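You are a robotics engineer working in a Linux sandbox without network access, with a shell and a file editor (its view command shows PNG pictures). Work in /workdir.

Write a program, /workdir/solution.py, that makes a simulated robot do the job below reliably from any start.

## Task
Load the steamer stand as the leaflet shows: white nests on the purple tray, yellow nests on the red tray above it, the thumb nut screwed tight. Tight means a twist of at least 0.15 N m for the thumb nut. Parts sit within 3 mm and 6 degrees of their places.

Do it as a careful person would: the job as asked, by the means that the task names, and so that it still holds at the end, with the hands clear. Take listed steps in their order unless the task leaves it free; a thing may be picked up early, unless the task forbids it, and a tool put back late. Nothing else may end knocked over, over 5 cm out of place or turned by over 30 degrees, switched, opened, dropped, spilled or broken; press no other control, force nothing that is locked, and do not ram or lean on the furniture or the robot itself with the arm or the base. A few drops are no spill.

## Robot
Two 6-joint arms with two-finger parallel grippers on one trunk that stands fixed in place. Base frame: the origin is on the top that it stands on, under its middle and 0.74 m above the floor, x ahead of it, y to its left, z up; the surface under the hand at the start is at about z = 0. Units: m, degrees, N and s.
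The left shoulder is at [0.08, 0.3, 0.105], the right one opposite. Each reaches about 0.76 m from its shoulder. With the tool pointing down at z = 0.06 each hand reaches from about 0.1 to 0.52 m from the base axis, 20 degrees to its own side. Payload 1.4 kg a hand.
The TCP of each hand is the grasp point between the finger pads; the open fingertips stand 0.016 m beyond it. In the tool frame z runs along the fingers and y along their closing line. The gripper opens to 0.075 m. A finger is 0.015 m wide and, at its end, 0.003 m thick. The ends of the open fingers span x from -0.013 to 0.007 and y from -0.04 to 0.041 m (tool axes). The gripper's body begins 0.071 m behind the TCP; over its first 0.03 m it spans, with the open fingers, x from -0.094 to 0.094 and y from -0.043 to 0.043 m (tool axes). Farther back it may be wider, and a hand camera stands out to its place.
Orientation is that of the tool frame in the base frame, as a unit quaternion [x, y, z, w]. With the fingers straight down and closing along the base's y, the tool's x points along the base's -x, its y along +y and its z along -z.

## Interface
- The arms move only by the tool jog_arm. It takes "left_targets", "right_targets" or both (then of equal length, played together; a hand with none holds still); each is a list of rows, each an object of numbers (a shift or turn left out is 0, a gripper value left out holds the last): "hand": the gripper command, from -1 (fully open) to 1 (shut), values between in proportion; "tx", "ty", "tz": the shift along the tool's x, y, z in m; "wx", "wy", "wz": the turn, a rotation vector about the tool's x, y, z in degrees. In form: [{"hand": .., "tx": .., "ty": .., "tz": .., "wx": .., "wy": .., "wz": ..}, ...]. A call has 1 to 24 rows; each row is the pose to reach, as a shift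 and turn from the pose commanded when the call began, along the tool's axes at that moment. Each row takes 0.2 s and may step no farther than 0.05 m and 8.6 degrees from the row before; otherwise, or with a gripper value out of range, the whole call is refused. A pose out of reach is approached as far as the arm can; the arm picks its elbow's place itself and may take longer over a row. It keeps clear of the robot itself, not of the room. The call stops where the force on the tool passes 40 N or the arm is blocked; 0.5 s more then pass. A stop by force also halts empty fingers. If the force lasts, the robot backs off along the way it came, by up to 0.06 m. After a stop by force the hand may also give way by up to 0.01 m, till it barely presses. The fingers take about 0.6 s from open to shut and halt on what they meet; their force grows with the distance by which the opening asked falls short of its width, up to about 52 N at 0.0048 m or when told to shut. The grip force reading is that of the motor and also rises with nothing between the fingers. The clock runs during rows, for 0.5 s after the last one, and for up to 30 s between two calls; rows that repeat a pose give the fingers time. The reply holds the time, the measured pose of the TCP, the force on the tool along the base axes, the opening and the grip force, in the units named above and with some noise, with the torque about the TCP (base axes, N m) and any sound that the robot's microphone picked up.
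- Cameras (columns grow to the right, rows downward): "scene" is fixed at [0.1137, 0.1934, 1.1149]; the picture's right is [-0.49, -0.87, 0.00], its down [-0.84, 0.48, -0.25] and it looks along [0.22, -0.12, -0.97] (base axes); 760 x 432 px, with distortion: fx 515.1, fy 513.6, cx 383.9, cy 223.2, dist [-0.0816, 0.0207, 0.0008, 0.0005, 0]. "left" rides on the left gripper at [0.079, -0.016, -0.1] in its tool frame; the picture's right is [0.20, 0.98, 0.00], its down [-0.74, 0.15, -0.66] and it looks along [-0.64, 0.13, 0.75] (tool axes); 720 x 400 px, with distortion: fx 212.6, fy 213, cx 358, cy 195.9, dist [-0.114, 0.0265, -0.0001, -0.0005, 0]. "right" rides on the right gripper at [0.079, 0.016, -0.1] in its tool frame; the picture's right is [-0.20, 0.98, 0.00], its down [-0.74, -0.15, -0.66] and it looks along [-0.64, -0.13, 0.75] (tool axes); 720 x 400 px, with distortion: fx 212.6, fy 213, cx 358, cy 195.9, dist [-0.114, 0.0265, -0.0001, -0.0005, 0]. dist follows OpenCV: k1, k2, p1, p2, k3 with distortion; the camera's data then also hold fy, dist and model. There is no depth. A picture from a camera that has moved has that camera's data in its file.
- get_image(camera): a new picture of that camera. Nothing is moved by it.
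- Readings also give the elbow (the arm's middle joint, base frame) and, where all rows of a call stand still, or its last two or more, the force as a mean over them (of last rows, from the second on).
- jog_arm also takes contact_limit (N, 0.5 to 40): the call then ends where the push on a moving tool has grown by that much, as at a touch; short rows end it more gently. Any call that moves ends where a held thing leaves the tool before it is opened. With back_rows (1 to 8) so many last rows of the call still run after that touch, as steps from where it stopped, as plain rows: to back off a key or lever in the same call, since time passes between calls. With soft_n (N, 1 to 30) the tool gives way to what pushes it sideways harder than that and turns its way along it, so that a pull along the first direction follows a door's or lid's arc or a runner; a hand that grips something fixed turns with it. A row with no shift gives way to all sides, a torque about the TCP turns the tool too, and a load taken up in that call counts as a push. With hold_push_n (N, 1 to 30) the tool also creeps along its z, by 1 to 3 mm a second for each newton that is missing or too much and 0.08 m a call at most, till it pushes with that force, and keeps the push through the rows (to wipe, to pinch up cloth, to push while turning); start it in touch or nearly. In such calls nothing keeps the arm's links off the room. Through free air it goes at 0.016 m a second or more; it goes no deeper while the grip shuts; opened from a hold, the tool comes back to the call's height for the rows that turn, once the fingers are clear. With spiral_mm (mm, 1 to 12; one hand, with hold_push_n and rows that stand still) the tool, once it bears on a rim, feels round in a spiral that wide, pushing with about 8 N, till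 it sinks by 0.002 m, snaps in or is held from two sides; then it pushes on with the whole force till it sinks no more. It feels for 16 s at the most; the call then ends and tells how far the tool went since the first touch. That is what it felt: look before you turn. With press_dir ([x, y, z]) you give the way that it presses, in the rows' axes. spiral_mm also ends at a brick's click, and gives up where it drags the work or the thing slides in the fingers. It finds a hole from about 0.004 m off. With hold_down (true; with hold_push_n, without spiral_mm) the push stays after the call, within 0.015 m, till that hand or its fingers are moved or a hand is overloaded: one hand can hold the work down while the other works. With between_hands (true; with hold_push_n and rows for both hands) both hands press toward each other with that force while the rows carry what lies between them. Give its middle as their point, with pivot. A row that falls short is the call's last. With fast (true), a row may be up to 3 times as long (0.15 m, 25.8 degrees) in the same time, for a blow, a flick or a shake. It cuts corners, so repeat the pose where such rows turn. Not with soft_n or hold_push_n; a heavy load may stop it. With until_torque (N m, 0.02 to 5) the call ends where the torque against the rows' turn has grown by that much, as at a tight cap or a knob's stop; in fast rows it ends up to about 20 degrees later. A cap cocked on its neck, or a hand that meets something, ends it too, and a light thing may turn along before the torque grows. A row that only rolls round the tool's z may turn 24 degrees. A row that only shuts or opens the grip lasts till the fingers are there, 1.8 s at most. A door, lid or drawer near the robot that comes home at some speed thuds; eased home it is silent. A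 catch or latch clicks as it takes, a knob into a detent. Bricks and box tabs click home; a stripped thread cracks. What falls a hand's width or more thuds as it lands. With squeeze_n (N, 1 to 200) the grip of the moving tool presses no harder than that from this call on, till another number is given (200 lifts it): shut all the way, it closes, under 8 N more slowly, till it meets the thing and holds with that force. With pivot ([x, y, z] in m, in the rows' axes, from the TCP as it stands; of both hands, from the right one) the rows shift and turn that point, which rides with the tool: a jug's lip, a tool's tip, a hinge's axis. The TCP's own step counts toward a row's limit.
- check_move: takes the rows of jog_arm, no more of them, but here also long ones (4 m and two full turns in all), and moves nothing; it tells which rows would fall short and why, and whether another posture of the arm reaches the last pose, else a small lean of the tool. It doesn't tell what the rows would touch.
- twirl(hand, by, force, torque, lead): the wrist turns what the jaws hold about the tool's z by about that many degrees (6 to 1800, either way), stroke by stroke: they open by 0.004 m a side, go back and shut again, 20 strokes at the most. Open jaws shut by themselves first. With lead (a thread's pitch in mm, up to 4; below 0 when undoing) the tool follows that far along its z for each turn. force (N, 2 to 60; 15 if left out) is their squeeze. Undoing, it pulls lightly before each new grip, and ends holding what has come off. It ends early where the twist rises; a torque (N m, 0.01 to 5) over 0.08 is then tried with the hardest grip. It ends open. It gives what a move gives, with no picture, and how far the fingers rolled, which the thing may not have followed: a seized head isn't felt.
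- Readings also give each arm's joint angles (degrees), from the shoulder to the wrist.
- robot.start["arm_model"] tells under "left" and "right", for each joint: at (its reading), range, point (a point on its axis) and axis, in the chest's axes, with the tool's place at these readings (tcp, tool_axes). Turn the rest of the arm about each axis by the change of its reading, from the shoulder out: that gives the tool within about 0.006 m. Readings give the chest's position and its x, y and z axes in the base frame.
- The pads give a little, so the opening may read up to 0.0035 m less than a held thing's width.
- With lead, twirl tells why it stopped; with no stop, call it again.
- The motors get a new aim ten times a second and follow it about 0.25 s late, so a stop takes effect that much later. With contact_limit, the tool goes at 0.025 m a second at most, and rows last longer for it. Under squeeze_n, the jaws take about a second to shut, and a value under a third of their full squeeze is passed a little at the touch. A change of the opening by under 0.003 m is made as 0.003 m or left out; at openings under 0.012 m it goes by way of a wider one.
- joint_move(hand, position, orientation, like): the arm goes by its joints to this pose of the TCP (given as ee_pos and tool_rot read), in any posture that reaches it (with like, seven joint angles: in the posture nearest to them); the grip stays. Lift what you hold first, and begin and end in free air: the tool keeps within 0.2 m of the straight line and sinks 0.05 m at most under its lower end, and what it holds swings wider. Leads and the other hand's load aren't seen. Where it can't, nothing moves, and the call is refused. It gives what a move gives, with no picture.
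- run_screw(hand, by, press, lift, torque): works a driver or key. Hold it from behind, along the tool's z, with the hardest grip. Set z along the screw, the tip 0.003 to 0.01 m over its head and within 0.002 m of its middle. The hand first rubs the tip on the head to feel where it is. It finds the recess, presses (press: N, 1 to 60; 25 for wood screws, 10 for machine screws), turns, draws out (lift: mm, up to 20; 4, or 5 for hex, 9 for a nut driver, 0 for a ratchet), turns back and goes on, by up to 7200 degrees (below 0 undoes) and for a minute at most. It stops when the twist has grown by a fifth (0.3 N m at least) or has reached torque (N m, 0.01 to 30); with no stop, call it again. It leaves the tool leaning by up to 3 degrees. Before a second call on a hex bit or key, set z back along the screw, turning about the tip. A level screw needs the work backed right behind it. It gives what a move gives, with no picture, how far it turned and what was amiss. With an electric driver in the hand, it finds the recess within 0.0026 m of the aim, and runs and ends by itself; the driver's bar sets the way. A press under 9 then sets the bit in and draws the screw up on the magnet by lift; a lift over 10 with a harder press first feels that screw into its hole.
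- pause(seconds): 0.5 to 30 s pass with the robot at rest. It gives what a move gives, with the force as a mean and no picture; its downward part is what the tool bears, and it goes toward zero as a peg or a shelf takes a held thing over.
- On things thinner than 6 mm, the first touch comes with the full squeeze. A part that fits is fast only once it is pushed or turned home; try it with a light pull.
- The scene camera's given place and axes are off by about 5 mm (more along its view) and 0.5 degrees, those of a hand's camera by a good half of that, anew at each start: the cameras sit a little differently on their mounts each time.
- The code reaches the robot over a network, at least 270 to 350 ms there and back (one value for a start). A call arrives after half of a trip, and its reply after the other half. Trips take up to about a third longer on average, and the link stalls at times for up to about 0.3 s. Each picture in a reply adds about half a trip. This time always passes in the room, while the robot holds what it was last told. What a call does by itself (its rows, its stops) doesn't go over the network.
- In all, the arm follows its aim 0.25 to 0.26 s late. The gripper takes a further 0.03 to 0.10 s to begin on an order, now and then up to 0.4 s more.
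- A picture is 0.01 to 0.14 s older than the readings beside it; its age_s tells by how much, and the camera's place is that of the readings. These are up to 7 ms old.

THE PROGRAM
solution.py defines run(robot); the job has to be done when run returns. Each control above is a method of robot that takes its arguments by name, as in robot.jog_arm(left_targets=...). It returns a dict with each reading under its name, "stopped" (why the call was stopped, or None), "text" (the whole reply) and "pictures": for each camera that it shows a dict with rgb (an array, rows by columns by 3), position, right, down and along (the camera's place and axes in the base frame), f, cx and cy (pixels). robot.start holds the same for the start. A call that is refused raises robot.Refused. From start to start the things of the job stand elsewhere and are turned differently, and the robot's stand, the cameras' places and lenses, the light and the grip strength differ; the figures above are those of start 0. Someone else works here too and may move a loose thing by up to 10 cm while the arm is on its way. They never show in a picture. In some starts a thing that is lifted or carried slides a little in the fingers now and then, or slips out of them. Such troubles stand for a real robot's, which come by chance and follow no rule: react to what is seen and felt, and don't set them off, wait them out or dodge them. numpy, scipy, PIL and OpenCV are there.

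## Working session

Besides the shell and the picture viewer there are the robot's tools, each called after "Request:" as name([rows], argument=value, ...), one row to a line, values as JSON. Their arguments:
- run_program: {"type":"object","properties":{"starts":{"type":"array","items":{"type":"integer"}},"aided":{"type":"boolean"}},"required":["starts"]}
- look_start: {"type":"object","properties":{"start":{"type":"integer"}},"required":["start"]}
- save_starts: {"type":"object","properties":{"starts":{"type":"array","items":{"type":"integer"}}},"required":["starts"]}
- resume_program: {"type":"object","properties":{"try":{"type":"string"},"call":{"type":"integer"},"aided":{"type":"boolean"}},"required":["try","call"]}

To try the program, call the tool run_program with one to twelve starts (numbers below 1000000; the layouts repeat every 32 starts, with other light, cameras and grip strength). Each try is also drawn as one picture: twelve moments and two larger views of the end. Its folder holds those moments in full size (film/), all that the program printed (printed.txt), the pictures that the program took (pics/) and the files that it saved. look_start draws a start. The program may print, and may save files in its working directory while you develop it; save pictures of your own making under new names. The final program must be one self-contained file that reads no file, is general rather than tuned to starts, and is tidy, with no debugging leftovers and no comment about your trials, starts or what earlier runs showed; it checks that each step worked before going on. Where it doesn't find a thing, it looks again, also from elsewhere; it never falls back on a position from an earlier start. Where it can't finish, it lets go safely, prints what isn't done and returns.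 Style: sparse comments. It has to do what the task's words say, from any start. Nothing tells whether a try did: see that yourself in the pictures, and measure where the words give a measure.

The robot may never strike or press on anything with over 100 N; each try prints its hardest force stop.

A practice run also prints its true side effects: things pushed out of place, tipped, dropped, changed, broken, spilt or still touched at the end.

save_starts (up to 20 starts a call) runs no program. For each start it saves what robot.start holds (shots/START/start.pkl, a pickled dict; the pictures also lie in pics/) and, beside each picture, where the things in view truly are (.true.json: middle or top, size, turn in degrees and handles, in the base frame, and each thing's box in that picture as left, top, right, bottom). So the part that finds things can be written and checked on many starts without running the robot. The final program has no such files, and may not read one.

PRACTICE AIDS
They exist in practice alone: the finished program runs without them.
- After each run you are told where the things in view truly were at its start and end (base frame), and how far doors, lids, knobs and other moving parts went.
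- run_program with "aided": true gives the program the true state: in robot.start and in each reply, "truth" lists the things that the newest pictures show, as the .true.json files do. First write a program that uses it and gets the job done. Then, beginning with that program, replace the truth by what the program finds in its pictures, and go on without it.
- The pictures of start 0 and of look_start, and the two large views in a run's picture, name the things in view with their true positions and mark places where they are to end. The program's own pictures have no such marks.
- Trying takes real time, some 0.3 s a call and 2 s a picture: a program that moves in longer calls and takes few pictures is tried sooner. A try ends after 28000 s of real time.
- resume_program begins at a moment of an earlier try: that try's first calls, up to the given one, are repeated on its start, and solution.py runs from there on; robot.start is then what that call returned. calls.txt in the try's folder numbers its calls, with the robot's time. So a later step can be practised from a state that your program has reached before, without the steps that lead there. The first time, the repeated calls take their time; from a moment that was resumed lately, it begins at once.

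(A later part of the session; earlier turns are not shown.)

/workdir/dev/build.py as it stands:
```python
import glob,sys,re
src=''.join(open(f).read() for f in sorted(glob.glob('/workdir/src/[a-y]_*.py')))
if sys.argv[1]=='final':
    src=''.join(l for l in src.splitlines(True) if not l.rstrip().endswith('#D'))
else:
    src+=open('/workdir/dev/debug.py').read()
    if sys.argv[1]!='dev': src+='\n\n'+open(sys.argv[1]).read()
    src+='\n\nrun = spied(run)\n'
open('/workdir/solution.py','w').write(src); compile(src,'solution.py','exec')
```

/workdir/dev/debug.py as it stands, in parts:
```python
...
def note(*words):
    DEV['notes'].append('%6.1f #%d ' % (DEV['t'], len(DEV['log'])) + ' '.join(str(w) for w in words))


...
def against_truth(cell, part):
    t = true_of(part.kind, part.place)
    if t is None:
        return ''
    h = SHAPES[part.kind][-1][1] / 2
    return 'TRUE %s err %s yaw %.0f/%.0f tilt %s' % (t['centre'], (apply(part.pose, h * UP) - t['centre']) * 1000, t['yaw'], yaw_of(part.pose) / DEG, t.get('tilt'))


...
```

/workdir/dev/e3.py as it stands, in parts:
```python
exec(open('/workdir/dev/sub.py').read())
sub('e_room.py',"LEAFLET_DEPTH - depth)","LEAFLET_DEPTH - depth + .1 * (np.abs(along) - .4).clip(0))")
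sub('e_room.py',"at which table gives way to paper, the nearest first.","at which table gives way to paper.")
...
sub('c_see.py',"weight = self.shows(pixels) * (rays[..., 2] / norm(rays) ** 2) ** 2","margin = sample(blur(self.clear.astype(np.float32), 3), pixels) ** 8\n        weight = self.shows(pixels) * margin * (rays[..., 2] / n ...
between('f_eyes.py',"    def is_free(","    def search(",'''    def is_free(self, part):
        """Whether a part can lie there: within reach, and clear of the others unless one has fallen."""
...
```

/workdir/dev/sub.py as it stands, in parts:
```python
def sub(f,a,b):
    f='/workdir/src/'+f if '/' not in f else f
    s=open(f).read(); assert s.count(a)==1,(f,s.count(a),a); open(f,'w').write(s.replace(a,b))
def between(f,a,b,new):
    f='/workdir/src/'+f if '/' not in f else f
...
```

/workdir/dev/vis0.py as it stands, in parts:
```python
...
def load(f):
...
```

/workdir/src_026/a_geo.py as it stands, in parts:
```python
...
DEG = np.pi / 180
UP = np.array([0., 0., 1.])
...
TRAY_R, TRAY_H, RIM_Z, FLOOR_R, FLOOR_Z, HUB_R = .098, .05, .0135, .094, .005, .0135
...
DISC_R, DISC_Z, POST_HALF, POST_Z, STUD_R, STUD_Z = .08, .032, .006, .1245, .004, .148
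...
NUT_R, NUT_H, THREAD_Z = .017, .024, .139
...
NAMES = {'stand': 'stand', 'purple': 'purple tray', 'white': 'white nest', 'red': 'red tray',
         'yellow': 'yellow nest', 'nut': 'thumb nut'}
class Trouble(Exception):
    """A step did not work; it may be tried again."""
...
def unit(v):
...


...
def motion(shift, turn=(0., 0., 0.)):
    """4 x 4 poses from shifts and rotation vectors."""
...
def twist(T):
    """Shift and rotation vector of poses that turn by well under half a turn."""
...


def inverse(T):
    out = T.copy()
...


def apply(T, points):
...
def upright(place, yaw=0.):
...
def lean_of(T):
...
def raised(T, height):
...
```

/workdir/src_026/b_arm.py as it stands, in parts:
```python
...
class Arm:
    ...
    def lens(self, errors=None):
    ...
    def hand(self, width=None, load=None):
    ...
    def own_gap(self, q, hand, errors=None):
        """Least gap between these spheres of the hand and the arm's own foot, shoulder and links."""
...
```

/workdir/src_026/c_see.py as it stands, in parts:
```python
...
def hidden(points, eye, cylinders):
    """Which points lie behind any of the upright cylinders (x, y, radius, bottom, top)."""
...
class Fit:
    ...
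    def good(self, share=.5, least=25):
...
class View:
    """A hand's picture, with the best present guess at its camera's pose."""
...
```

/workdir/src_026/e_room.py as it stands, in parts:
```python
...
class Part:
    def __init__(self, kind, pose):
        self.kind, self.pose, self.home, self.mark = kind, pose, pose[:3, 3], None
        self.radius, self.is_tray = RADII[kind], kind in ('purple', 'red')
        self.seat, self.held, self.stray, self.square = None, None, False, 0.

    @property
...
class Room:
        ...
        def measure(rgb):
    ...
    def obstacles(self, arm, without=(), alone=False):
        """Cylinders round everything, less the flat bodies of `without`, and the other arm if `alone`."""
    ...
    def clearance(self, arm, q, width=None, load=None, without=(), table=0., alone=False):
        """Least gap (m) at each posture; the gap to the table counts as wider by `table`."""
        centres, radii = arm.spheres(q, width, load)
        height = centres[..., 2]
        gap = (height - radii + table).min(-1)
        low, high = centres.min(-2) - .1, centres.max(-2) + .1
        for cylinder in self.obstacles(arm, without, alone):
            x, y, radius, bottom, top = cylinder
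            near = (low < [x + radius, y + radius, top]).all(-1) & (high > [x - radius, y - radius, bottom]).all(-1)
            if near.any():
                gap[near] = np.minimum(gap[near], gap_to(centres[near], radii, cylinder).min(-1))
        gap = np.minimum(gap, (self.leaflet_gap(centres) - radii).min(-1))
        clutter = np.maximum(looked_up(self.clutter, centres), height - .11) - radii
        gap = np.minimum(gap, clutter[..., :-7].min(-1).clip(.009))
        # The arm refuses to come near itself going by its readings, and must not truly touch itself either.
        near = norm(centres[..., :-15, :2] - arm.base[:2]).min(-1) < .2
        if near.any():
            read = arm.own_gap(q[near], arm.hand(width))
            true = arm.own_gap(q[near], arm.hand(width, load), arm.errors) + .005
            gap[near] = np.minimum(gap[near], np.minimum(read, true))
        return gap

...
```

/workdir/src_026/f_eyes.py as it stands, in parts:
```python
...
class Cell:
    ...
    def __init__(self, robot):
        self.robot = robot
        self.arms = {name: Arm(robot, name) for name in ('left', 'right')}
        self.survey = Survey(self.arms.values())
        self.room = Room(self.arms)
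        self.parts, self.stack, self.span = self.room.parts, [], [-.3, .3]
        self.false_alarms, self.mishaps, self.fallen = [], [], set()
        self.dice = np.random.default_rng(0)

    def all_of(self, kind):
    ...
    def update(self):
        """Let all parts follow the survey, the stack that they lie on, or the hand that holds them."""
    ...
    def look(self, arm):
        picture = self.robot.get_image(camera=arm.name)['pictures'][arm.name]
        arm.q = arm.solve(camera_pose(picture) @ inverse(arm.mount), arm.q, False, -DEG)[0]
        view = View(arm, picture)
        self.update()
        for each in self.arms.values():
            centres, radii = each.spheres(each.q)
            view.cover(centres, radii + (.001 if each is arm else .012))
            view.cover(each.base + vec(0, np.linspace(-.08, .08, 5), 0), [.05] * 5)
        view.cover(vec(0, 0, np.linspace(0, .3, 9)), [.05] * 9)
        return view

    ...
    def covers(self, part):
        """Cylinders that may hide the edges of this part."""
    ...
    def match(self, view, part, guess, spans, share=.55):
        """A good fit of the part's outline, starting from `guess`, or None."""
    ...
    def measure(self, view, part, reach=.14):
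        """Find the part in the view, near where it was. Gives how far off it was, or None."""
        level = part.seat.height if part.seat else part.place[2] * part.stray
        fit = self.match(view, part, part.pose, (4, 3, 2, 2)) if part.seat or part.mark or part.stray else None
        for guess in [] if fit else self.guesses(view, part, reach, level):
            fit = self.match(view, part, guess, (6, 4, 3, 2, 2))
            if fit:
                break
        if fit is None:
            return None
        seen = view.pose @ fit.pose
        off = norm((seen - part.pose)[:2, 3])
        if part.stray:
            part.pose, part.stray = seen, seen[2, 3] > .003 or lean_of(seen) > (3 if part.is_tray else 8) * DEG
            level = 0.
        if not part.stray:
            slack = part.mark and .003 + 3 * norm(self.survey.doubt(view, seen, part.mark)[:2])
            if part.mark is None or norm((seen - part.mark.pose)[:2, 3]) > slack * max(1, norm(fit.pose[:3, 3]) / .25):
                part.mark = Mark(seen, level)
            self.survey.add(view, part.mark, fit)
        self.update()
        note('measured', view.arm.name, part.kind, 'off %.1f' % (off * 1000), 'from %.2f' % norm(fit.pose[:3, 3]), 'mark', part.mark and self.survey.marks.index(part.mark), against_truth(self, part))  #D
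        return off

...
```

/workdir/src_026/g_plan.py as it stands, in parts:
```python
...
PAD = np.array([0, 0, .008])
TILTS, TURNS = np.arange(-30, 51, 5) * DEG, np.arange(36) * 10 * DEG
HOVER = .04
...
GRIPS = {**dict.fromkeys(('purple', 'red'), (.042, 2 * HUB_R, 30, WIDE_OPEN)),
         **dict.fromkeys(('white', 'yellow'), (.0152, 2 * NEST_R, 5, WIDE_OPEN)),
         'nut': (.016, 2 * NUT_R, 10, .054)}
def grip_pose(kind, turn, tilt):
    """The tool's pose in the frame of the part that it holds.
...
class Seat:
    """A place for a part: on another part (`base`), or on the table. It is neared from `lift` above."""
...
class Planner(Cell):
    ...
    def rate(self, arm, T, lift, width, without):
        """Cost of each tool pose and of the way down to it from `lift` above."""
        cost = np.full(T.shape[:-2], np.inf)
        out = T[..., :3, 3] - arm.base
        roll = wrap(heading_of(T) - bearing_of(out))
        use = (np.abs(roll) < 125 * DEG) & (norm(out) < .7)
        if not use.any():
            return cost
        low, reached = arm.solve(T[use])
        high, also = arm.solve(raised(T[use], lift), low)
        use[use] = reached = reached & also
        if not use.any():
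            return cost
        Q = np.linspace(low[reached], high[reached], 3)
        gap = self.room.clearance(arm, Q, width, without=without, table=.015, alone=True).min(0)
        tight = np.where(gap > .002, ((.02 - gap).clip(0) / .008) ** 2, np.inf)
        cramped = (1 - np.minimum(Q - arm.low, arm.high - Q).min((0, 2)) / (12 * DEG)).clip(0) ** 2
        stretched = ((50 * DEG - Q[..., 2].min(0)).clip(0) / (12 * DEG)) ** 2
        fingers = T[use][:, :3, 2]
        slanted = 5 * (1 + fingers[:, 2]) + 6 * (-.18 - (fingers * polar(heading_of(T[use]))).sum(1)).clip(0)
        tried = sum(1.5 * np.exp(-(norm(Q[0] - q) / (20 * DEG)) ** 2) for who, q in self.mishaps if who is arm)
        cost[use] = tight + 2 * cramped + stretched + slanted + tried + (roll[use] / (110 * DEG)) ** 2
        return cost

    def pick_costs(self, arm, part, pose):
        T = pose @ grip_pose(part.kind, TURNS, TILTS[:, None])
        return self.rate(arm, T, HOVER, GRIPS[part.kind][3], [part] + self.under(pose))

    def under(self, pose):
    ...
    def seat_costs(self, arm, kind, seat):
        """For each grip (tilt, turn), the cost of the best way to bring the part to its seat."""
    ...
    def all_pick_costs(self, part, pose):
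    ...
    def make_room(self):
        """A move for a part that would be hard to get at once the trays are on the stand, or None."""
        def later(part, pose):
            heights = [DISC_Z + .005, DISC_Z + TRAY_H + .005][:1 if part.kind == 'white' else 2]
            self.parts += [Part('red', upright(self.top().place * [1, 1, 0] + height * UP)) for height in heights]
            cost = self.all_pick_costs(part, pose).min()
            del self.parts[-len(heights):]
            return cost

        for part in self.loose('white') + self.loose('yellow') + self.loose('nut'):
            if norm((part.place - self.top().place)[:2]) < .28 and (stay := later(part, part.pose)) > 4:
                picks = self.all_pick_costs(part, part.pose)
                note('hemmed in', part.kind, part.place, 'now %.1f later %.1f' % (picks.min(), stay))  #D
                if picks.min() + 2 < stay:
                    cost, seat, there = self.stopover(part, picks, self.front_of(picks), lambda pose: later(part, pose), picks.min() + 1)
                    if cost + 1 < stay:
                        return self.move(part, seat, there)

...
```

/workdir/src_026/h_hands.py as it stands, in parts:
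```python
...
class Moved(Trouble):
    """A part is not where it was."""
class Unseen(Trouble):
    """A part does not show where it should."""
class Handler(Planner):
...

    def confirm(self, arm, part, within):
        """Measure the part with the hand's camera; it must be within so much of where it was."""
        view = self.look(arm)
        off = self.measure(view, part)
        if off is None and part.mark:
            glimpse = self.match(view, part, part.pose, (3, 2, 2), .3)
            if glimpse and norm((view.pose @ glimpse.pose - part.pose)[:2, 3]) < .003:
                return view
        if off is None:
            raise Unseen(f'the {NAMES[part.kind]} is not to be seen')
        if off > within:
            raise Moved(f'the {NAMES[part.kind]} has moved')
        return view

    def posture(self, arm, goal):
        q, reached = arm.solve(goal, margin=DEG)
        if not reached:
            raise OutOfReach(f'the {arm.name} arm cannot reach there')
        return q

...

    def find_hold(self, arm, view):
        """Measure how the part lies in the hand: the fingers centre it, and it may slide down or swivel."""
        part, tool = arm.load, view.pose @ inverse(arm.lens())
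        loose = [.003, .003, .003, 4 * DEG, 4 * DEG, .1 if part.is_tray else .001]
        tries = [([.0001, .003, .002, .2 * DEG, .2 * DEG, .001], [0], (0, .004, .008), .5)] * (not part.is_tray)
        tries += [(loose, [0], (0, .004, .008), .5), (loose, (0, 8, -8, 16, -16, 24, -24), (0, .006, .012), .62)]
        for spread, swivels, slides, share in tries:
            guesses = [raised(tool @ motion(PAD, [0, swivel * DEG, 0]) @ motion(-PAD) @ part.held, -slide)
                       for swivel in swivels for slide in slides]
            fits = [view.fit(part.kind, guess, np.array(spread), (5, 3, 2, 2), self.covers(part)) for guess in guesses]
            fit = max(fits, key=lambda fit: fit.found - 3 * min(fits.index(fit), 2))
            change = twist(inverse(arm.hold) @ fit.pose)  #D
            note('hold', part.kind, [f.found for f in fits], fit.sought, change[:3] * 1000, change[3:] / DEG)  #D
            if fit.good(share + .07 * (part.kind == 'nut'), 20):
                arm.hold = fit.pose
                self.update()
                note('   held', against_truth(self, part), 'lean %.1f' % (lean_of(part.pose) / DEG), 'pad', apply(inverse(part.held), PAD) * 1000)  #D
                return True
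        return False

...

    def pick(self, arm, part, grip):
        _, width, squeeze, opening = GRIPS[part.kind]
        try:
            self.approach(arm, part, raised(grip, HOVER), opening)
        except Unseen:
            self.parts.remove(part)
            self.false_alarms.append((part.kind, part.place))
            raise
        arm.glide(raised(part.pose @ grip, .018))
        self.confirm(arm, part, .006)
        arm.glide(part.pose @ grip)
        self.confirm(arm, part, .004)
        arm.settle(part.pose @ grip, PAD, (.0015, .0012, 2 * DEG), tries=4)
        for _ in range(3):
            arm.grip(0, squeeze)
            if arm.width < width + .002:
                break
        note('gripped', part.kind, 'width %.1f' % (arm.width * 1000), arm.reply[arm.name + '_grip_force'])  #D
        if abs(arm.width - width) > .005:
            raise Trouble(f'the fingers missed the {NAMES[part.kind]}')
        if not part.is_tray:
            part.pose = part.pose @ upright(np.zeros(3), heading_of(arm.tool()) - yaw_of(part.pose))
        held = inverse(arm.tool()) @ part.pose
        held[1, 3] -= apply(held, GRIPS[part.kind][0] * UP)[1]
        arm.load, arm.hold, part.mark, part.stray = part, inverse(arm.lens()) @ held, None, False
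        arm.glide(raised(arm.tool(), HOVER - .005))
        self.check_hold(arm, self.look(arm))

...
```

```bash
cd /workdir && cat dev/sub.py && cat > /tmp/e1.py <<'E'
exec(open('/workdir/dev/sub.py').read())
sub('e_room.py', "            read = arm.own_gap(q[near], arm.hand(width))\n", "            read = arm.own_gap(q[near], arm.hand(width)) - .005\n")
sub('g_plan.py', """        tried = sum(1.5""", """        blind = 3 * self.blind(arm, T[use], without)
        tried = sum(1.5""")
sub('g_plan.py', "stretched + slanted + tried +", "stretched + slanted + blind + tried +")
sub('g_plan.py', """    def pick_costs(self, arm, part, pose):
        T = pose @ grip_pose(part.kind, TURNS, TILTS[:, None])
        return self.rate(arm, T, HOVER, GRIPS[part.kind][3], [part] + self.under(pose))
""", """    def blind(self, arm, T, without):
        \"\"\"At which tool poses something stands between the camera and the fingers.\"\"\"
        eyes, pads = (T @ arm.lens())[:, :3, 3], (T @ motion(PAD))[:, :3, 3]
        cylinders = np.array(self.room.obstacles(arm, without, alone=True)) + [0, 0, .008, 0, .003]
        return hidden(pads + .033 * unit(eyes - pads), eyes, cylinders)

    def pick_costs(self, arm, part, pose):
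        T = pose @ grip_pose(part.kind, TURNS, TILTS[:, None])
        edge_on = (TILTS[:, None] / (5 * DEG) - 6).clip(0) * (part.kind == 'nut')
        return self.rate(arm, T, HOVER, GRIPS[part.kind][3], [part] + self.under(pose)) + edge_on
""")
between('h_hands.py', "    def confirm(", "    def posture(", '''    def confirm(self, arm, part, within):
        """Measure the part with the hand's camera; it must be within so much of where it was.

        It may be hidden from this view if one of the last few showed it.
        """
        view = self.look(arm)
        off = self.measure(view, part)
        if off is None and self.looks > part.last_seen + 3:
            raise Unseen(f'the {NAMES[part.kind]} is not to be seen')
        if off is not None and off > within:
            raise Moved(f'the {NAMES[part.kind]} has moved')
        return view

''')
between('h_hands.py', "    def find_hold(", "    def pick(", '''    def refit_hold(self, arm, view, spread, swivels=(0,), slides=(0, .004, .008), share=.5):
        """Fit the held part from guesses that have swivelled (degrees) and slid down. Gives whether it fits."""
        part, tool = arm.load, view.pose @ inverse(arm.lens())
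        guesses = [raised(tool @ motion(PAD, [0, swivel * DEG, 0]) @ motion(-PAD) @ part.held, -slide)
                   for swivel in swivels for slide in slides]
        fits = [view.fit(part.kind, guess, np.array(spread), (5, 3, 2, 2), self.covers(part)) for guess in guesses]
        fit = max(fits, key=lambda fit: fit.found - 3 * min(fits.index(fit), 2))
        change = twist(inverse(arm.hold) @ fit.pose)  #D
        note('hold', part.kind, [f.found for f in fits], fit.sought, change[:3] * 1000, change[3:] / DEG)  #D
        if fit.good(share + .07 * (part.kind == 'nut'), 20):
            arm.hold = fit.pose
            self.update()
            note('   held', against_truth(self, part), 'lean %.1f' % (lean_of(part.pose) / DEG), 'pad', apply(inverse(part.held), PAD) * 1000)  #D
        return arm.hold is fit.pose or fits[0].sought < 30

    def find_hold(self, arm, view):
        """Measure how the part lies in the hand: it may slide down or swivel between the fingers."""
        part = arm.load
        if not part.is_tray and self.refit_hold(arm, view, [.0001, .003, .002, .2 * DEG, .2 * DEG, .001]):
            return True
        if part.kind == 'nut':
            self.refit_hold(arm, view, [.0001, .003, .002, .2 * DEG, .3 * DEG, .001], range(-24, 25, 4), (0, .005), .65)
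            return abs(arm.width - 2 * NUT_R) < .003
        loose = [.003, .003, .003, 4 * DEG, 4 * DEG, .1 if part.is_tray else .001]
        return (self.refit_hold(arm, view, loose)
                or self.refit_hold(arm, view, loose, (0, 8, -8, 16, -16, 24, -24), (0, .006, .012), .62))

    def check_hold(self, arm, view):
        if not self.find_hold(arm, view):
            raise Trouble(f'the {NAMES[arm.load.kind]} is not seen in the hand')

''')
sub('h_hands.py', """        arm.load, arm.hold, part.mark, part.stray = part, inverse(arm.lens()) @ held, None, False
""", """        arm.load, arm.hold, part.mark, part.stray, part.last_seen = part, inverse(arm.lens()) @ held, None, False, -np.inf
        if not part.is_tray:
            # The fingers have shifted the part a little, and only now is its height known.
            self.refit_hold(arm, self.look(arm), [.0004, .003, .00005, .1 * DEG, .1 * DEG, .001], slides=[0])
""")
sub('e_room.py', "        self.seat, self.held, self.stray, self.square = None, None, False, 0.\n", "        self.seat, self.held, self.stray, self.square, self.last_seen = None, None, False, 0., -np.inf\n")
sub('f_eyes.py', "        self.dice = np.random.default_rng(0)\n", "        self.dice, self.looks = np.random.default_rng(0), 0\n")
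sub('f_eyes.py', "        view = View(arm, picture)\n", "        view = View(arm, picture)\n        self.looks += 1\n")
sub('f_eyes.py', "        seen = view.pose @ fit.pose\n        off =", "        seen, part.last_seen = view.pose @ fit.pose, self.looks\n        off =")
E
python /tmp/e1.py && grep -n "share" src/f_eyes.py
```

```text
def sub(f,a,b):
    f='/workdir/src/'+f if '/' not in f else f
    s=open(f).read(); assert s.count(a)==1,(f,s.count(a),a); open(f,'w').write(s.replace(a,b))
def between(f,a,b,new):
    f='/workdir/src/'+f if '/' not in f else f
    s=open(f).read(); i=s.index(a); j=s.index(b,i) if b else len(s); open(f,'w').write(s[:i]+new+s[j:])
94:    def match(self, view, part, guess, spans, share=.55):
104:        sound = fit.good(share + .07 * (part.kind == 'nut'), share * (64 if part.is_tray else 50))
```

```bash
cd /workdir && cat > /tmp/e2.py <<'E'
exec(open('/workdir/dev/sub.py').read())
sub('f_eyes.py', "    def match(self, view, part, guess, spans, share=.55):", "    def match(self, view, part, guess, spans):")
sub('f_eyes.py', "fit.good(share + .07 * (part.kind == 'nut'), share * (64 if part.is_tray else 50))", "fit.good(.62 if part.kind == 'nut' else .55, 35 if part.is_tray else 27)")
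E
python /tmp/e2.py; (python dev/v2.py $(seq 0 15) > /tmp/p0.txt 2>&1 &) ; python dev/v2.py $(seq 16 31) > /tmp/p1.txt 2>&1; sleep 20; cat /tmp/p0.txt /tmp/p1.txt | cut -c1-330
```

```text
0 L1 12 p:L40(4.3) w:L0(0.5) w:L10(0.2) w:L15(0.7) w:L30(1.8) r:L20(2.5) y:R20(0.6) y:R25(1.2) y:L20(1.2) y:R35(2.8) n:L10(2.9) swing l 20 160 13s
1 L0 12 p:R40(4.3) w:L5(0.2) w:L0(0.5) w:L15(0.5) w:L0(0.8) r:R25(3.0) y:R10(0.3) y:R15(0.5) y:R20(0.6) y:R25(1.1) n:L-15(4.5) swing l 20 150 12s
2 L0 12 p:L40(4.2) w:R5(0.1) w:L15(0.6) w:R30(1.5) w:L35(1.8) r:R20(2.5) y:R5(0.1) y:R10(0.2) y:R10(0.2) y:R10(0.5) n:R15(1.6) swing r 20 120 13s
3 L1 12 p:L40(4.3) w:L5(0.1) w:L0(0.7) w:L10(0.3) w:L30(1.6) r:L20(2.6) y:R15(0.4) y:R20(0.8) y:R30(1.4) y:R30(4.9) n:L-10(4.6) swing l 20 150 14s
4 L1 12 p:L40(4.3) w:L15(0.7) w:L30(1.6) w:R30(2.0) w:L40(3.0) r:L20(2.6) y:R15(0.4) y:L30(1.3) y:L25(1.8) y:R30(2.2) n:L-25(6.7) swing l 20 150 15s
5 L0 12 p:R40(4.3) w:R5(0.1) w:R5(0.4) w:R30(1.7) w:L35(1.8) r:R20(2.5) y:R5(0.2) y:R5(0.3) y:R20(0.7) y:R30(1.3) n:R-15(7.2) swing r 20 160 12s
6 L0 12 p:R40(4.2) w:R10(0.2) w:R0(0.6) w:R15(0.6) w:L40(2.6) r:R20(2.5) y:R5(0.2) y:R10(0.2) y:R-10(3.3) y:R45(2.9) n:R25(2.4) swing r 20 160 13s
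7 L1 12 p:L40(4.3) w:L5(0.1) w:L10(0.3) w:L0(0.7) w:L30(1.7) r:L20(2.5) y:L15(0.4) y:R20(0.7) y:L25(1.5) y:R40(2.5) n:L15(1.5) swing l 20 160 12s
8 L0 12 p:L40(4.2) w:L30(1.8) w:R15(1.3) w:L30(1.5) w:R35(2.1) r:R20(2.5) y:R5(0.1) y:R10(0.2) y:R35(2.1) y:R30(2.0) n:R30(3.4) swing r 20 160 11s
9 L0 12 p:R40(4.3) w:R5(0.3) w:R15(0.6) w:R30(1.8) w:L45(3.1) r:R20(2.5) y:R5(0.1) y:R10(0.2) y:R10(0.3) y:R35(2.1) n:R-10(4.3) swing r 20 160 12s
10 L0 12 p:R40(4.3) w:R15(0.5) w:R10(0.9) w:R30(1.5) w:L35(1.8) r:R20(2.5) y:R5(0.2) y:R10(0.2) y:R5(0.4) y:R30(1.9) n:R-20(5.6) swing r 20 160 13s
11 L0 12 p:L40(4.3) w:L5(0.1) w:L5(0.7) w:L10(0.4) w:L35(2.0) r:R25(2.9) y:R10(0.3) y:R15(0.8) y:R20(0.8) y:L-10(1.7) n:L25(2.3) swing l 20 160 14s
12 L1 12 p:L40(4.2) w:L5(0.1) w:L10(0.3) w:L5(0.6) w:L50(3.8) r:L20(2.5) y:L20(0.6) y:R25(0.9) y:R30(1.7) y:L-10(4.0) n:L-10(4.1) swing l 20 160 15s
13 L0 12 p:R40(4.3) w:R5(0.1) w:R0(0.3) w:R10(0.3) w:R35(2.2) r:R20(2.5) y:R10(0.2) y:R-5(1.2) y:R-5(2.3) y:R40(2.3) n:R15(1.6) swing r 20 160 14s
14 L0 12 p:R40(4.2) w:R5(0.5) w:R15(0.5) w:R30(1.5) w:L35(1.9) r:R20(2.5) y:R10(0.2) y:R10(0.4) y:R0(1.6) y:R45(3.5) n:R-10(4.1) swing r 20 160 12s
15 L0 12 y:L20(0.6)>T p:L40(4.4) w:L0(0.5) w:L0(0.6) w:L10(0.2) w:L15(0.7) r:L25(2.9) y:L15(0.3) y:R15(0.4) y:R20(0.8) y:R30(2.3) n:L15(1.6) swing l 20 150 [ yellow [0.5  0.05 0.  ] now 0.3 later 4.8] 14s
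16 L0 12 p:R40(4.3) w:R15(0.7) w:L30(1.8) w:L-5(1.3) w:R30(1.8) r:R20(2.5) y:R5(0.1) y:R10(0.2) y:R10(0.3) y:R20(1.0) n:R15(1.6) swing r 20 160 14s
17 L1 12 p:L40(4.5) w:L0(0.1) w:L5(0.2) w:L0(1.4) w:L15(0.5) r:L20(2.5) y:L5(0.4) y:L5(0.8) y:R25(1.2) y:L25(1.1) n:L15(1.6) swing l 20 160 14s
18 L1 12 p:L40(4.3) w:L10(0.2) w:L10(0.4) w:L5(0.6) w:L35(1.8) r:L20(2.5) y:R25(0.9) y:L30(1.5) y:L20(3.1) y:R45(3.2) n:L30(2.9) swing l 20 160 13s
19 L1 12 p:L40(4.3) w:L5(0.1) w:L10(0.2) w:L5(0.9) w:L35(1.9) r:R25(3.1) y:R15(0.4) y:R25(1.1) y:R35(2.2) y:L-10(2.2) n:R25(2.2) swing l 20 150 14s
20 L1 12 p:L40(4.3) w:L5(0.1) w:L0(0.5) w:L15(0.5) w:L35(2.0) r:R30(3.3) y:R15(0.4) y:R25(1.0) y:R35(3.3) y:R50(4.6) n:L15(1.5) swing l 20 150 14s
21 L0 12 p:L40(4.3) w:R-5(0.5) w:R15(0.9) w:R10(1.2) w:L30(1.5) r:R20(2.8) y:R5(0.0) y:R5(0.1) y:R15(0.5) y:R30(1.6) n:R10(2.0) swing r 20 140 13s
22 L1 12 p:L40(4.3) w:L5(0.1) w:L10(0.2) w:L0(0.8) w:L40(2.5) r:L20(2.5) y:L10(0.3) y:R20(0.6) y:L0(1.3) y:R35(2.2) n:L-10(3.5) swing l 20 160 14s
23 L0 12 p:R40(4.3) w:R0(0.3) w:R10(0.3) w:R30(1.5) w:L30(1.5) r:R20(2.5) y:R5(0.1) y:R5(0.1) y:R0(0.4) y:R25(1.3) n:R-10(4.3) swing r 20 160 13s
24 L0 12 p:L40(4.3) w:L5(0.1) w:L10(0.2) w:L5(0.8) w:L30(1.6) r:R20(2.5) y:R10(0.5) y:R15(0.3) y:R15(0.9) y:R25(1.0) n:R15(1.5) swing r 20 160 12s
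25 L1 12 p:L40(4.3) w:L-5(0.3) w:L5(0.2) w:L10(0.3) w:L0(1.1) r:L20(2.5) y:L10(0.2) y:L25(1.2) y:R25(1.3) y:R30(1.8) n:L15(1.5) swing l 20 160 14s
26 L1 12 p:L35(4.4) w:L0(0.5) w:L5(0.1) w:L5(0.4) w:L30(1.6) r:L25(3.1) y:R15(0.4) y:R15(0.5) y:R30(2.0) y:L-5(2.1) n:L15(1.6) swing l 20 150 14s
27 L0 12 p:R40(4.2) w:L5(0.0) w:R10(0.2) w:L5(0.3) w:L30(1.6) r:R20(2.5) y:R5(0.1) y:R10(0.3) y:R15(0.4) y:R30(1.6) n:R30(2.7) swing l 20 150 14s
28 L0 12 p:R40(4.3) w:R5(0.4) w:R15(0.7) w:L40(2.4) w:L35(2.0) r:R20(2.5) y:R5(0.1) y:R10(0.2) y:R15(0.4) y:R30(1.7) n:R-10(5.4) swing r 20 160 12s
29 L0 12 p:L40(4.3) w:L10(0.2) w:L10(0.5) w:L0(0.9) w:L10(2.6) r:R30(3.3) y:R15(0.4) y:R20(0.8) y:R30(2.1) y:R35(2.9) n:L-10(4.2) swing l 20 150 14s
30 L0 12 p:L40(4.3) w:L5(0.1) w:L5(0.8) w:L15(0.5) w:L30(1.6) r:L30(3.3) y:R20(0.7) y:R20(1.0) y:L35(2.1) y:L15(2.2) n:L15(1.5) swing l 20 160 13s
31 L1 12 p:L35(4.4) w:L0(0.0) w:L0(0.6) w:L5(0.2) w:L45(3.5) r:L20(2.5) y:L20(0.6) y:L0(1.1) y:R35(1.8) y:R35(2.1) n:L35(5.6) swing l 20 160 14s
```

```bash
cd /workdir && sed -i 's/(stay := later(part, part.pose)) > 4:/(stay := later(part, part.pose)) > 2.8:/' src/g_plan.py; (python dev/v2.py 1 3 4 5 6 9 10 12 > /tmp/p0.txt 2>&1 &) ; python dev/v2.py 14 20 22 23 28 29 31 8 > /tmp/p1.txt 2>&1; sleep 10; cat /tmp/p0.txt /tmp/p1.txt | cut -c1-400
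```

```text
1 L0 12 p:R40(4.3) w:L5(0.2) w:L0(0.5) w:L15(0.5) w:L0(0.8) r:R25(3.0) y:R10(0.3) y:R15(0.5) y:R20(0.6) y:R25(1.1) n:L-15(4.5) swing l 20 150 12s
3 L1 12 y:L25(0.9)>T p:L40(4.3) w:L5(0.1) w:L0(0.7) w:L10(0.3) w:L30(1.6) r:L20(2.6) y:L15(0.3) y:R15(0.4) y:R20(0.8) y:R30(1.6) n:L-10(4.6) swing l 20 150 [ yellow [0.51 0.02 0.  ] now 0.5 later 2.9] 16s
4 L1 12 p:L40(4.3) w:L15(0.7) w:L30(1.6) w:R30(2.0) w:L40(3.0) r:L20(2.6) y:R15(0.4) y:L30(1.3) y:L25(1.8) y:R30(2.2) n:L-25(6.7) swing l 20 150 15s
5 L0 12 n:R-10(0.6)>T p:R40(4.3) w:R5(0.1) w:R5(0.4) w:R30(1.7) w:L35(1.8) r:R20(2.5) y:R5(0.2) y:R5(0.3) y:R20(0.7) y:R30(1.3) n:R25(3.3) swing r 20 160 [ nut [ 0.17 -0.27  0.  ] now 0.5 later 3.7] 14s
6 L0 12 p:R40(4.2) w:R10(0.2) w:R0(0.6) w:R15(0.6) w:L40(2.6) r:R20(2.5) y:R5(0.2) y:R10(0.2) y:R-10(3.3) y:R45(2.9) n:R25(2.4) swing r 20 160 13s
9 L0 12 p:R40(4.3) w:R5(0.3) w:R15(0.6) w:R30(1.8) w:L45(3.1) r:R20(2.5) y:R5(0.1) y:R10(0.2) y:R10(0.3) y:R35(2.1) n:R-10(4.3) swing r 20 160 12s
10 L0 12 p:R40(4.3) w:R15(0.5) w:R10(0.9) w:R30(1.5) w:L35(1.8) r:R20(2.5) y:R5(0.2) y:R10(0.2) y:R5(0.4) y:R30(1.9) n:R-20(5.6) swing r 20 160 12s
12 L1 12 y:L0(0.1)>T p:L40(4.2) w:L5(0.1) w:L10(0.3) w:L5(0.6) w:L50(3.8) r:L20(2.5) y:L5(0.5) y:L20(0.6) y:R25(0.9) y:R30(1.7) n:L-10(4.1) swing l 20 160 [ yellow [0.16 0.22 0.  ] now 0.1 later 2.9] 14s
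14 L0 12 p:R40(4.2) w:R5(0.5) w:R15(0.5) w:R30(1.5) w:L35(1.9) r:R20(2.5) y:R10(0.2) y:R10(0.4) y:R0(1.6) y:R45(3.5) n:R-10(4.1) swing r 20 160 12s
20 L1 12 y:L20(0.6)>T p:L40(4.3) w:L5(0.1) w:L0(0.5) w:L15(0.5) w:L35(2.0) r:R30(3.3) y:R15(0.4) y:R25(1.0) y:L20(1.3) y:R35(2.0) n:L15(1.5) swing l 20 150 [ yellow [0.48 0.03 0.  ] now 0.3 later 3.2] 16s
22 L1 12 p:L40(4.3) w:L5(0.1) w:L10(0.2) w:L0(0.8) w:L40(2.5) r:L20(2.5) y:L10(0.3) y:R20(0.6) y:L0(1.3) y:R35(2.2) n:L-10(3.5) swing l 20 160 15s
23 L0 12 p:R40(4.3) w:R0(0.3) w:R10(0.3) w:R30(1.5) w:L30(1.5) r:R20(2.5) y:R5(0.1) y:R5(0.1) y:R0(0.4) y:R25(1.3) n:R-10(4.3) swing r 20 160 14s
28 L0 12 p:R40(4.3) w:R5(0.4) w:R15(0.7) w:L40(2.4) w:L35(2.0) r:R20(2.5) y:R5(0.1) y:R10(0.2) y:R15(0.4) y:R30(1.7) n:R-10(5.4) swing r 20 160 12s
29 L0 12 p:L40(4.3) w:L10(0.2) w:L10(0.5) w:L0(0.9) w:L10(2.6) r:R30(3.3) y:R15(0.4) y:R20(0.8) y:R30(2.1) y:R35(2.9) n:L-10(4.2) swing l 20 150 13s
31 L1 12 p:L35(4.4) w:L0(0.0) w:L0(0.6) w:L5(0.2) w:L45(3.5) r:L20(2.5) y:L20(0.6) y:L0(1.1) y:R35(1.8) y:R35(2.1) n:L35(5.6) swing l 20 160 14s
8 L0 12 p:L40(4.2) w:L30(1.8) w:R15(1.3) w:L30(1.5) w:R35(2.1) r:R20(2.5) y:R5(0.1) y:R10(0.2) y:R35(2.1) y:R30(2.0) n:R30(3.4) swing r 20 160 12s
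```

```bash
cd /workdir && cat > /tmp/e3.py <<'E'
exec(open('/workdir/dev/sub.py').read())
sub('g_plan.py', """        def later(part, pose):
""", """        stud = Seat(self.all_of('stand')[0], upright((DISC_Z + 2 * TRAY_H) * UP))
        onto_stud = np.array([self.seat_costs(arm, 'nut', stud) for arm in self.arms.values()])

        def later(part, pose):
""")
sub('g_plan.py', """            cost = self.all_pick_costs(part, pose).min()
            del self.parts[-len(heights):]
            return cost
""", """            costs = self.all_pick_costs(part, pose)
            del self.parts[-len(heights):]
            return (costs + onto_stud).min() - onto_stud.min() if part.kind == 'nut' else costs.min()
""")
sub('g_plan.py', "> 2.8:", "> 3:")
E
python /tmp/e3.py; (python dev/v2.py 1 3 4 5 6 9 10 12 > /tmp/p0.txt 2>&1 &) ; python dev/v2.py 14 20 22 23 28 29 31 8 > /tmp/p1.txt 2>&1; sleep 10; cat /tmp/p0.txt /tmp/p1.txt | cut -c1-400
```

```text
1 L0 12 n:R-5(0.5)>T p:R40(4.3) w:L5(0.2) w:L0(0.5) w:L15(0.5) w:L0(0.8) r:R25(3.0) y:R10(0.3) y:R15(0.5) y:R20(0.6) y:R25(1.1) n:R20(1.8) swing l 20 150 [ nut [0.1  0.02 0.  ] now 0.5 later 3.6] 13s
3 L1 12 n:R5(0.2)>T p:L40(4.3) w:L5(0.1) w:L0(0.7) w:L10(0.3) w:L30(1.6) r:L20(2.6) y:R15(0.4) y:R20(0.8) y:R30(1.4) y:R30(4.9) n:L15(1.6) swing l 20 150 [ nut [0.21 0.05 0.  ] now 0.1 later 3.8] 24s
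4 L1 12 n:R5(0.0)>T p:L40(4.3) w:L15(0.7) w:L30(1.6) w:R30(2.0) w:L40(3.0) r:L20(2.6) y:R15(0.4) y:L30(1.3) y:L25(1.8) y:R30(2.2) n:L15(1.6) swing l 20 150 [ nut [ 0.28 -0.01  0.  ] now 0.0 later 5.4] 21s
5 L0 12 n:R-10(0.6)>T p:R40(4.3) w:R5(0.1) w:R5(0.4) w:R30(1.7) w:L35(1.8) r:R20(2.5) y:R5(0.2) y:R5(0.3) y:R20(0.7) y:R30(1.3) n:R10(1.5) swing r 20 160 [ nut [ 0.17 -0.27  0.  ] now 0.5 later 6.3] 16s
6 L0 12 p:R40(4.2) w:R10(0.2) w:R0(0.6) w:R15(0.6) w:L40(2.6) r:R20(2.5) y:R5(0.2) y:R10(0.2) y:R-10(3.3) y:R45(2.9) n:R25(2.4) swing r 20 160 14s
9 L0 12 n:R0(0.0)>T p:R40(4.3) w:R5(0.3) w:R15(0.6) w:R30(1.8) w:L45(3.1) r:R20(2.5) y:R5(0.1) y:R10(0.2) y:R10(0.3) y:R35(2.1) n:R15(1.5) swing r 20 160 [ nut [ 0.34 -0.32  0.  ] now 0.0 later 3.9] 16s
10 L0 12 n:R-20(3.1)>T p:R40(4.3) w:R15(0.5) w:R10(0.9) w:R30(1.5) w:L35(1.8) r:R20(2.5) y:R5(0.2) y:R10(0.2) y:R5(0.4) y:R30(1.9) n:R10(1.5) swing r 20 160 [ nut [ 0.16 -0.31  0.  ] now 1.8 later 4.6] 20s
14 L0 12 n:R0(0.1)>T p:R40(4.2) w:R5(0.5) w:R15(0.5) w:R30(1.5) w:L35(1.9) r:R20(2.5) y:R10(0.2) y:R10(0.4) y:R0(1.6) y:R45(3.5) n:R10(2.0) swing r 20 160 [ nut [ 0.23 -0.29  0.  ] now 0.0 later 3.9] 16s
20 L1 12 y:L20(0.6)>T p:L40(4.3) w:L5(0.1) w:L0(0.5) w:L15(0.5) w:L35(2.0) r:R30(3.3) y:R15(0.4) y:R25(1.0) y:L20(1.3) y:R35(2.0) n:L15(1.5) swing l 20 150 [ yellow [0.48 0.03 0.  ] now 0.3 later 3.2] 16s
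22 L1 12 p:L40(4.3) w:L5(0.1) w:L10(0.2) w:L0(0.8) w:L40(2.5) r:L20(2.5) y:L10(0.3) y:R20(0.6) y:L0(1.3) y:R35(2.2) n:L-10(3.5) swing l 20 160 16s
23 L0 12 n:R-10(1.0)>T p:R40(4.3) w:R0(0.3) w:R10(0.3) w:R30(1.5) w:L30(1.5) r:R20(2.5) y:R5(0.1) y:R5(0.1) y:R0(0.4) y:R25(1.3) n:R10(1.5) swing r 20 160 [ nut [ 0.17 -0.33  0.  ] now 0.9 later 3.7] 18s
28 L0 12 n:R-10(0.7)>T p:R40(4.3) w:R5(0.4) w:R15(0.7) w:L40(2.4) w:L35(2.0) r:R20(2.5) y:R5(0.1) y:R10(0.2) y:R15(0.4) y:R30(1.7) n:R10(1.5) swing r 20 160 [ nut [ 0.18 -0.3   0.  ] now 0.2 later 5.3] 16s
29 L0 12 p:L40(4.3) w:L10(0.2) w:L10(0.5) w:L0(0.9) w:L10(2.6) r:R30(3.3) y:R15(0.4) y:R20(0.8) y:R30(2.1) y:R35(2.9) n:L-10(4.2) swing l 20 150 13s
31 L1 12 n:L0(0.2)>T p:L35(4.4) w:L0(0.0) w:L0(0.6) w:L5(0.2) w:L45(3.5) r:L20(2.5) y:L20(0.6) y:L0(1.1) y:R35(1.8) y:R35(2.1) n:L10(1.5) swing l 20 160 [ nut [0.25 0.31 0.  ] now 0.2 later 4.4] 18s
8 L0 12 p:L40(4.2) w:L30(1.8) w:R15(1.3) w:L30(1.5) w:R35(2.1) r:R20(2.5) y:R5(0.1) y:R10(0.2) y:R35(2.1) y:R30(2.0) n:R30(3.4) swing r 20 160 13s
```

```bash
cd /workdir && python dev/build.py dev
```

```text
(no output)
```

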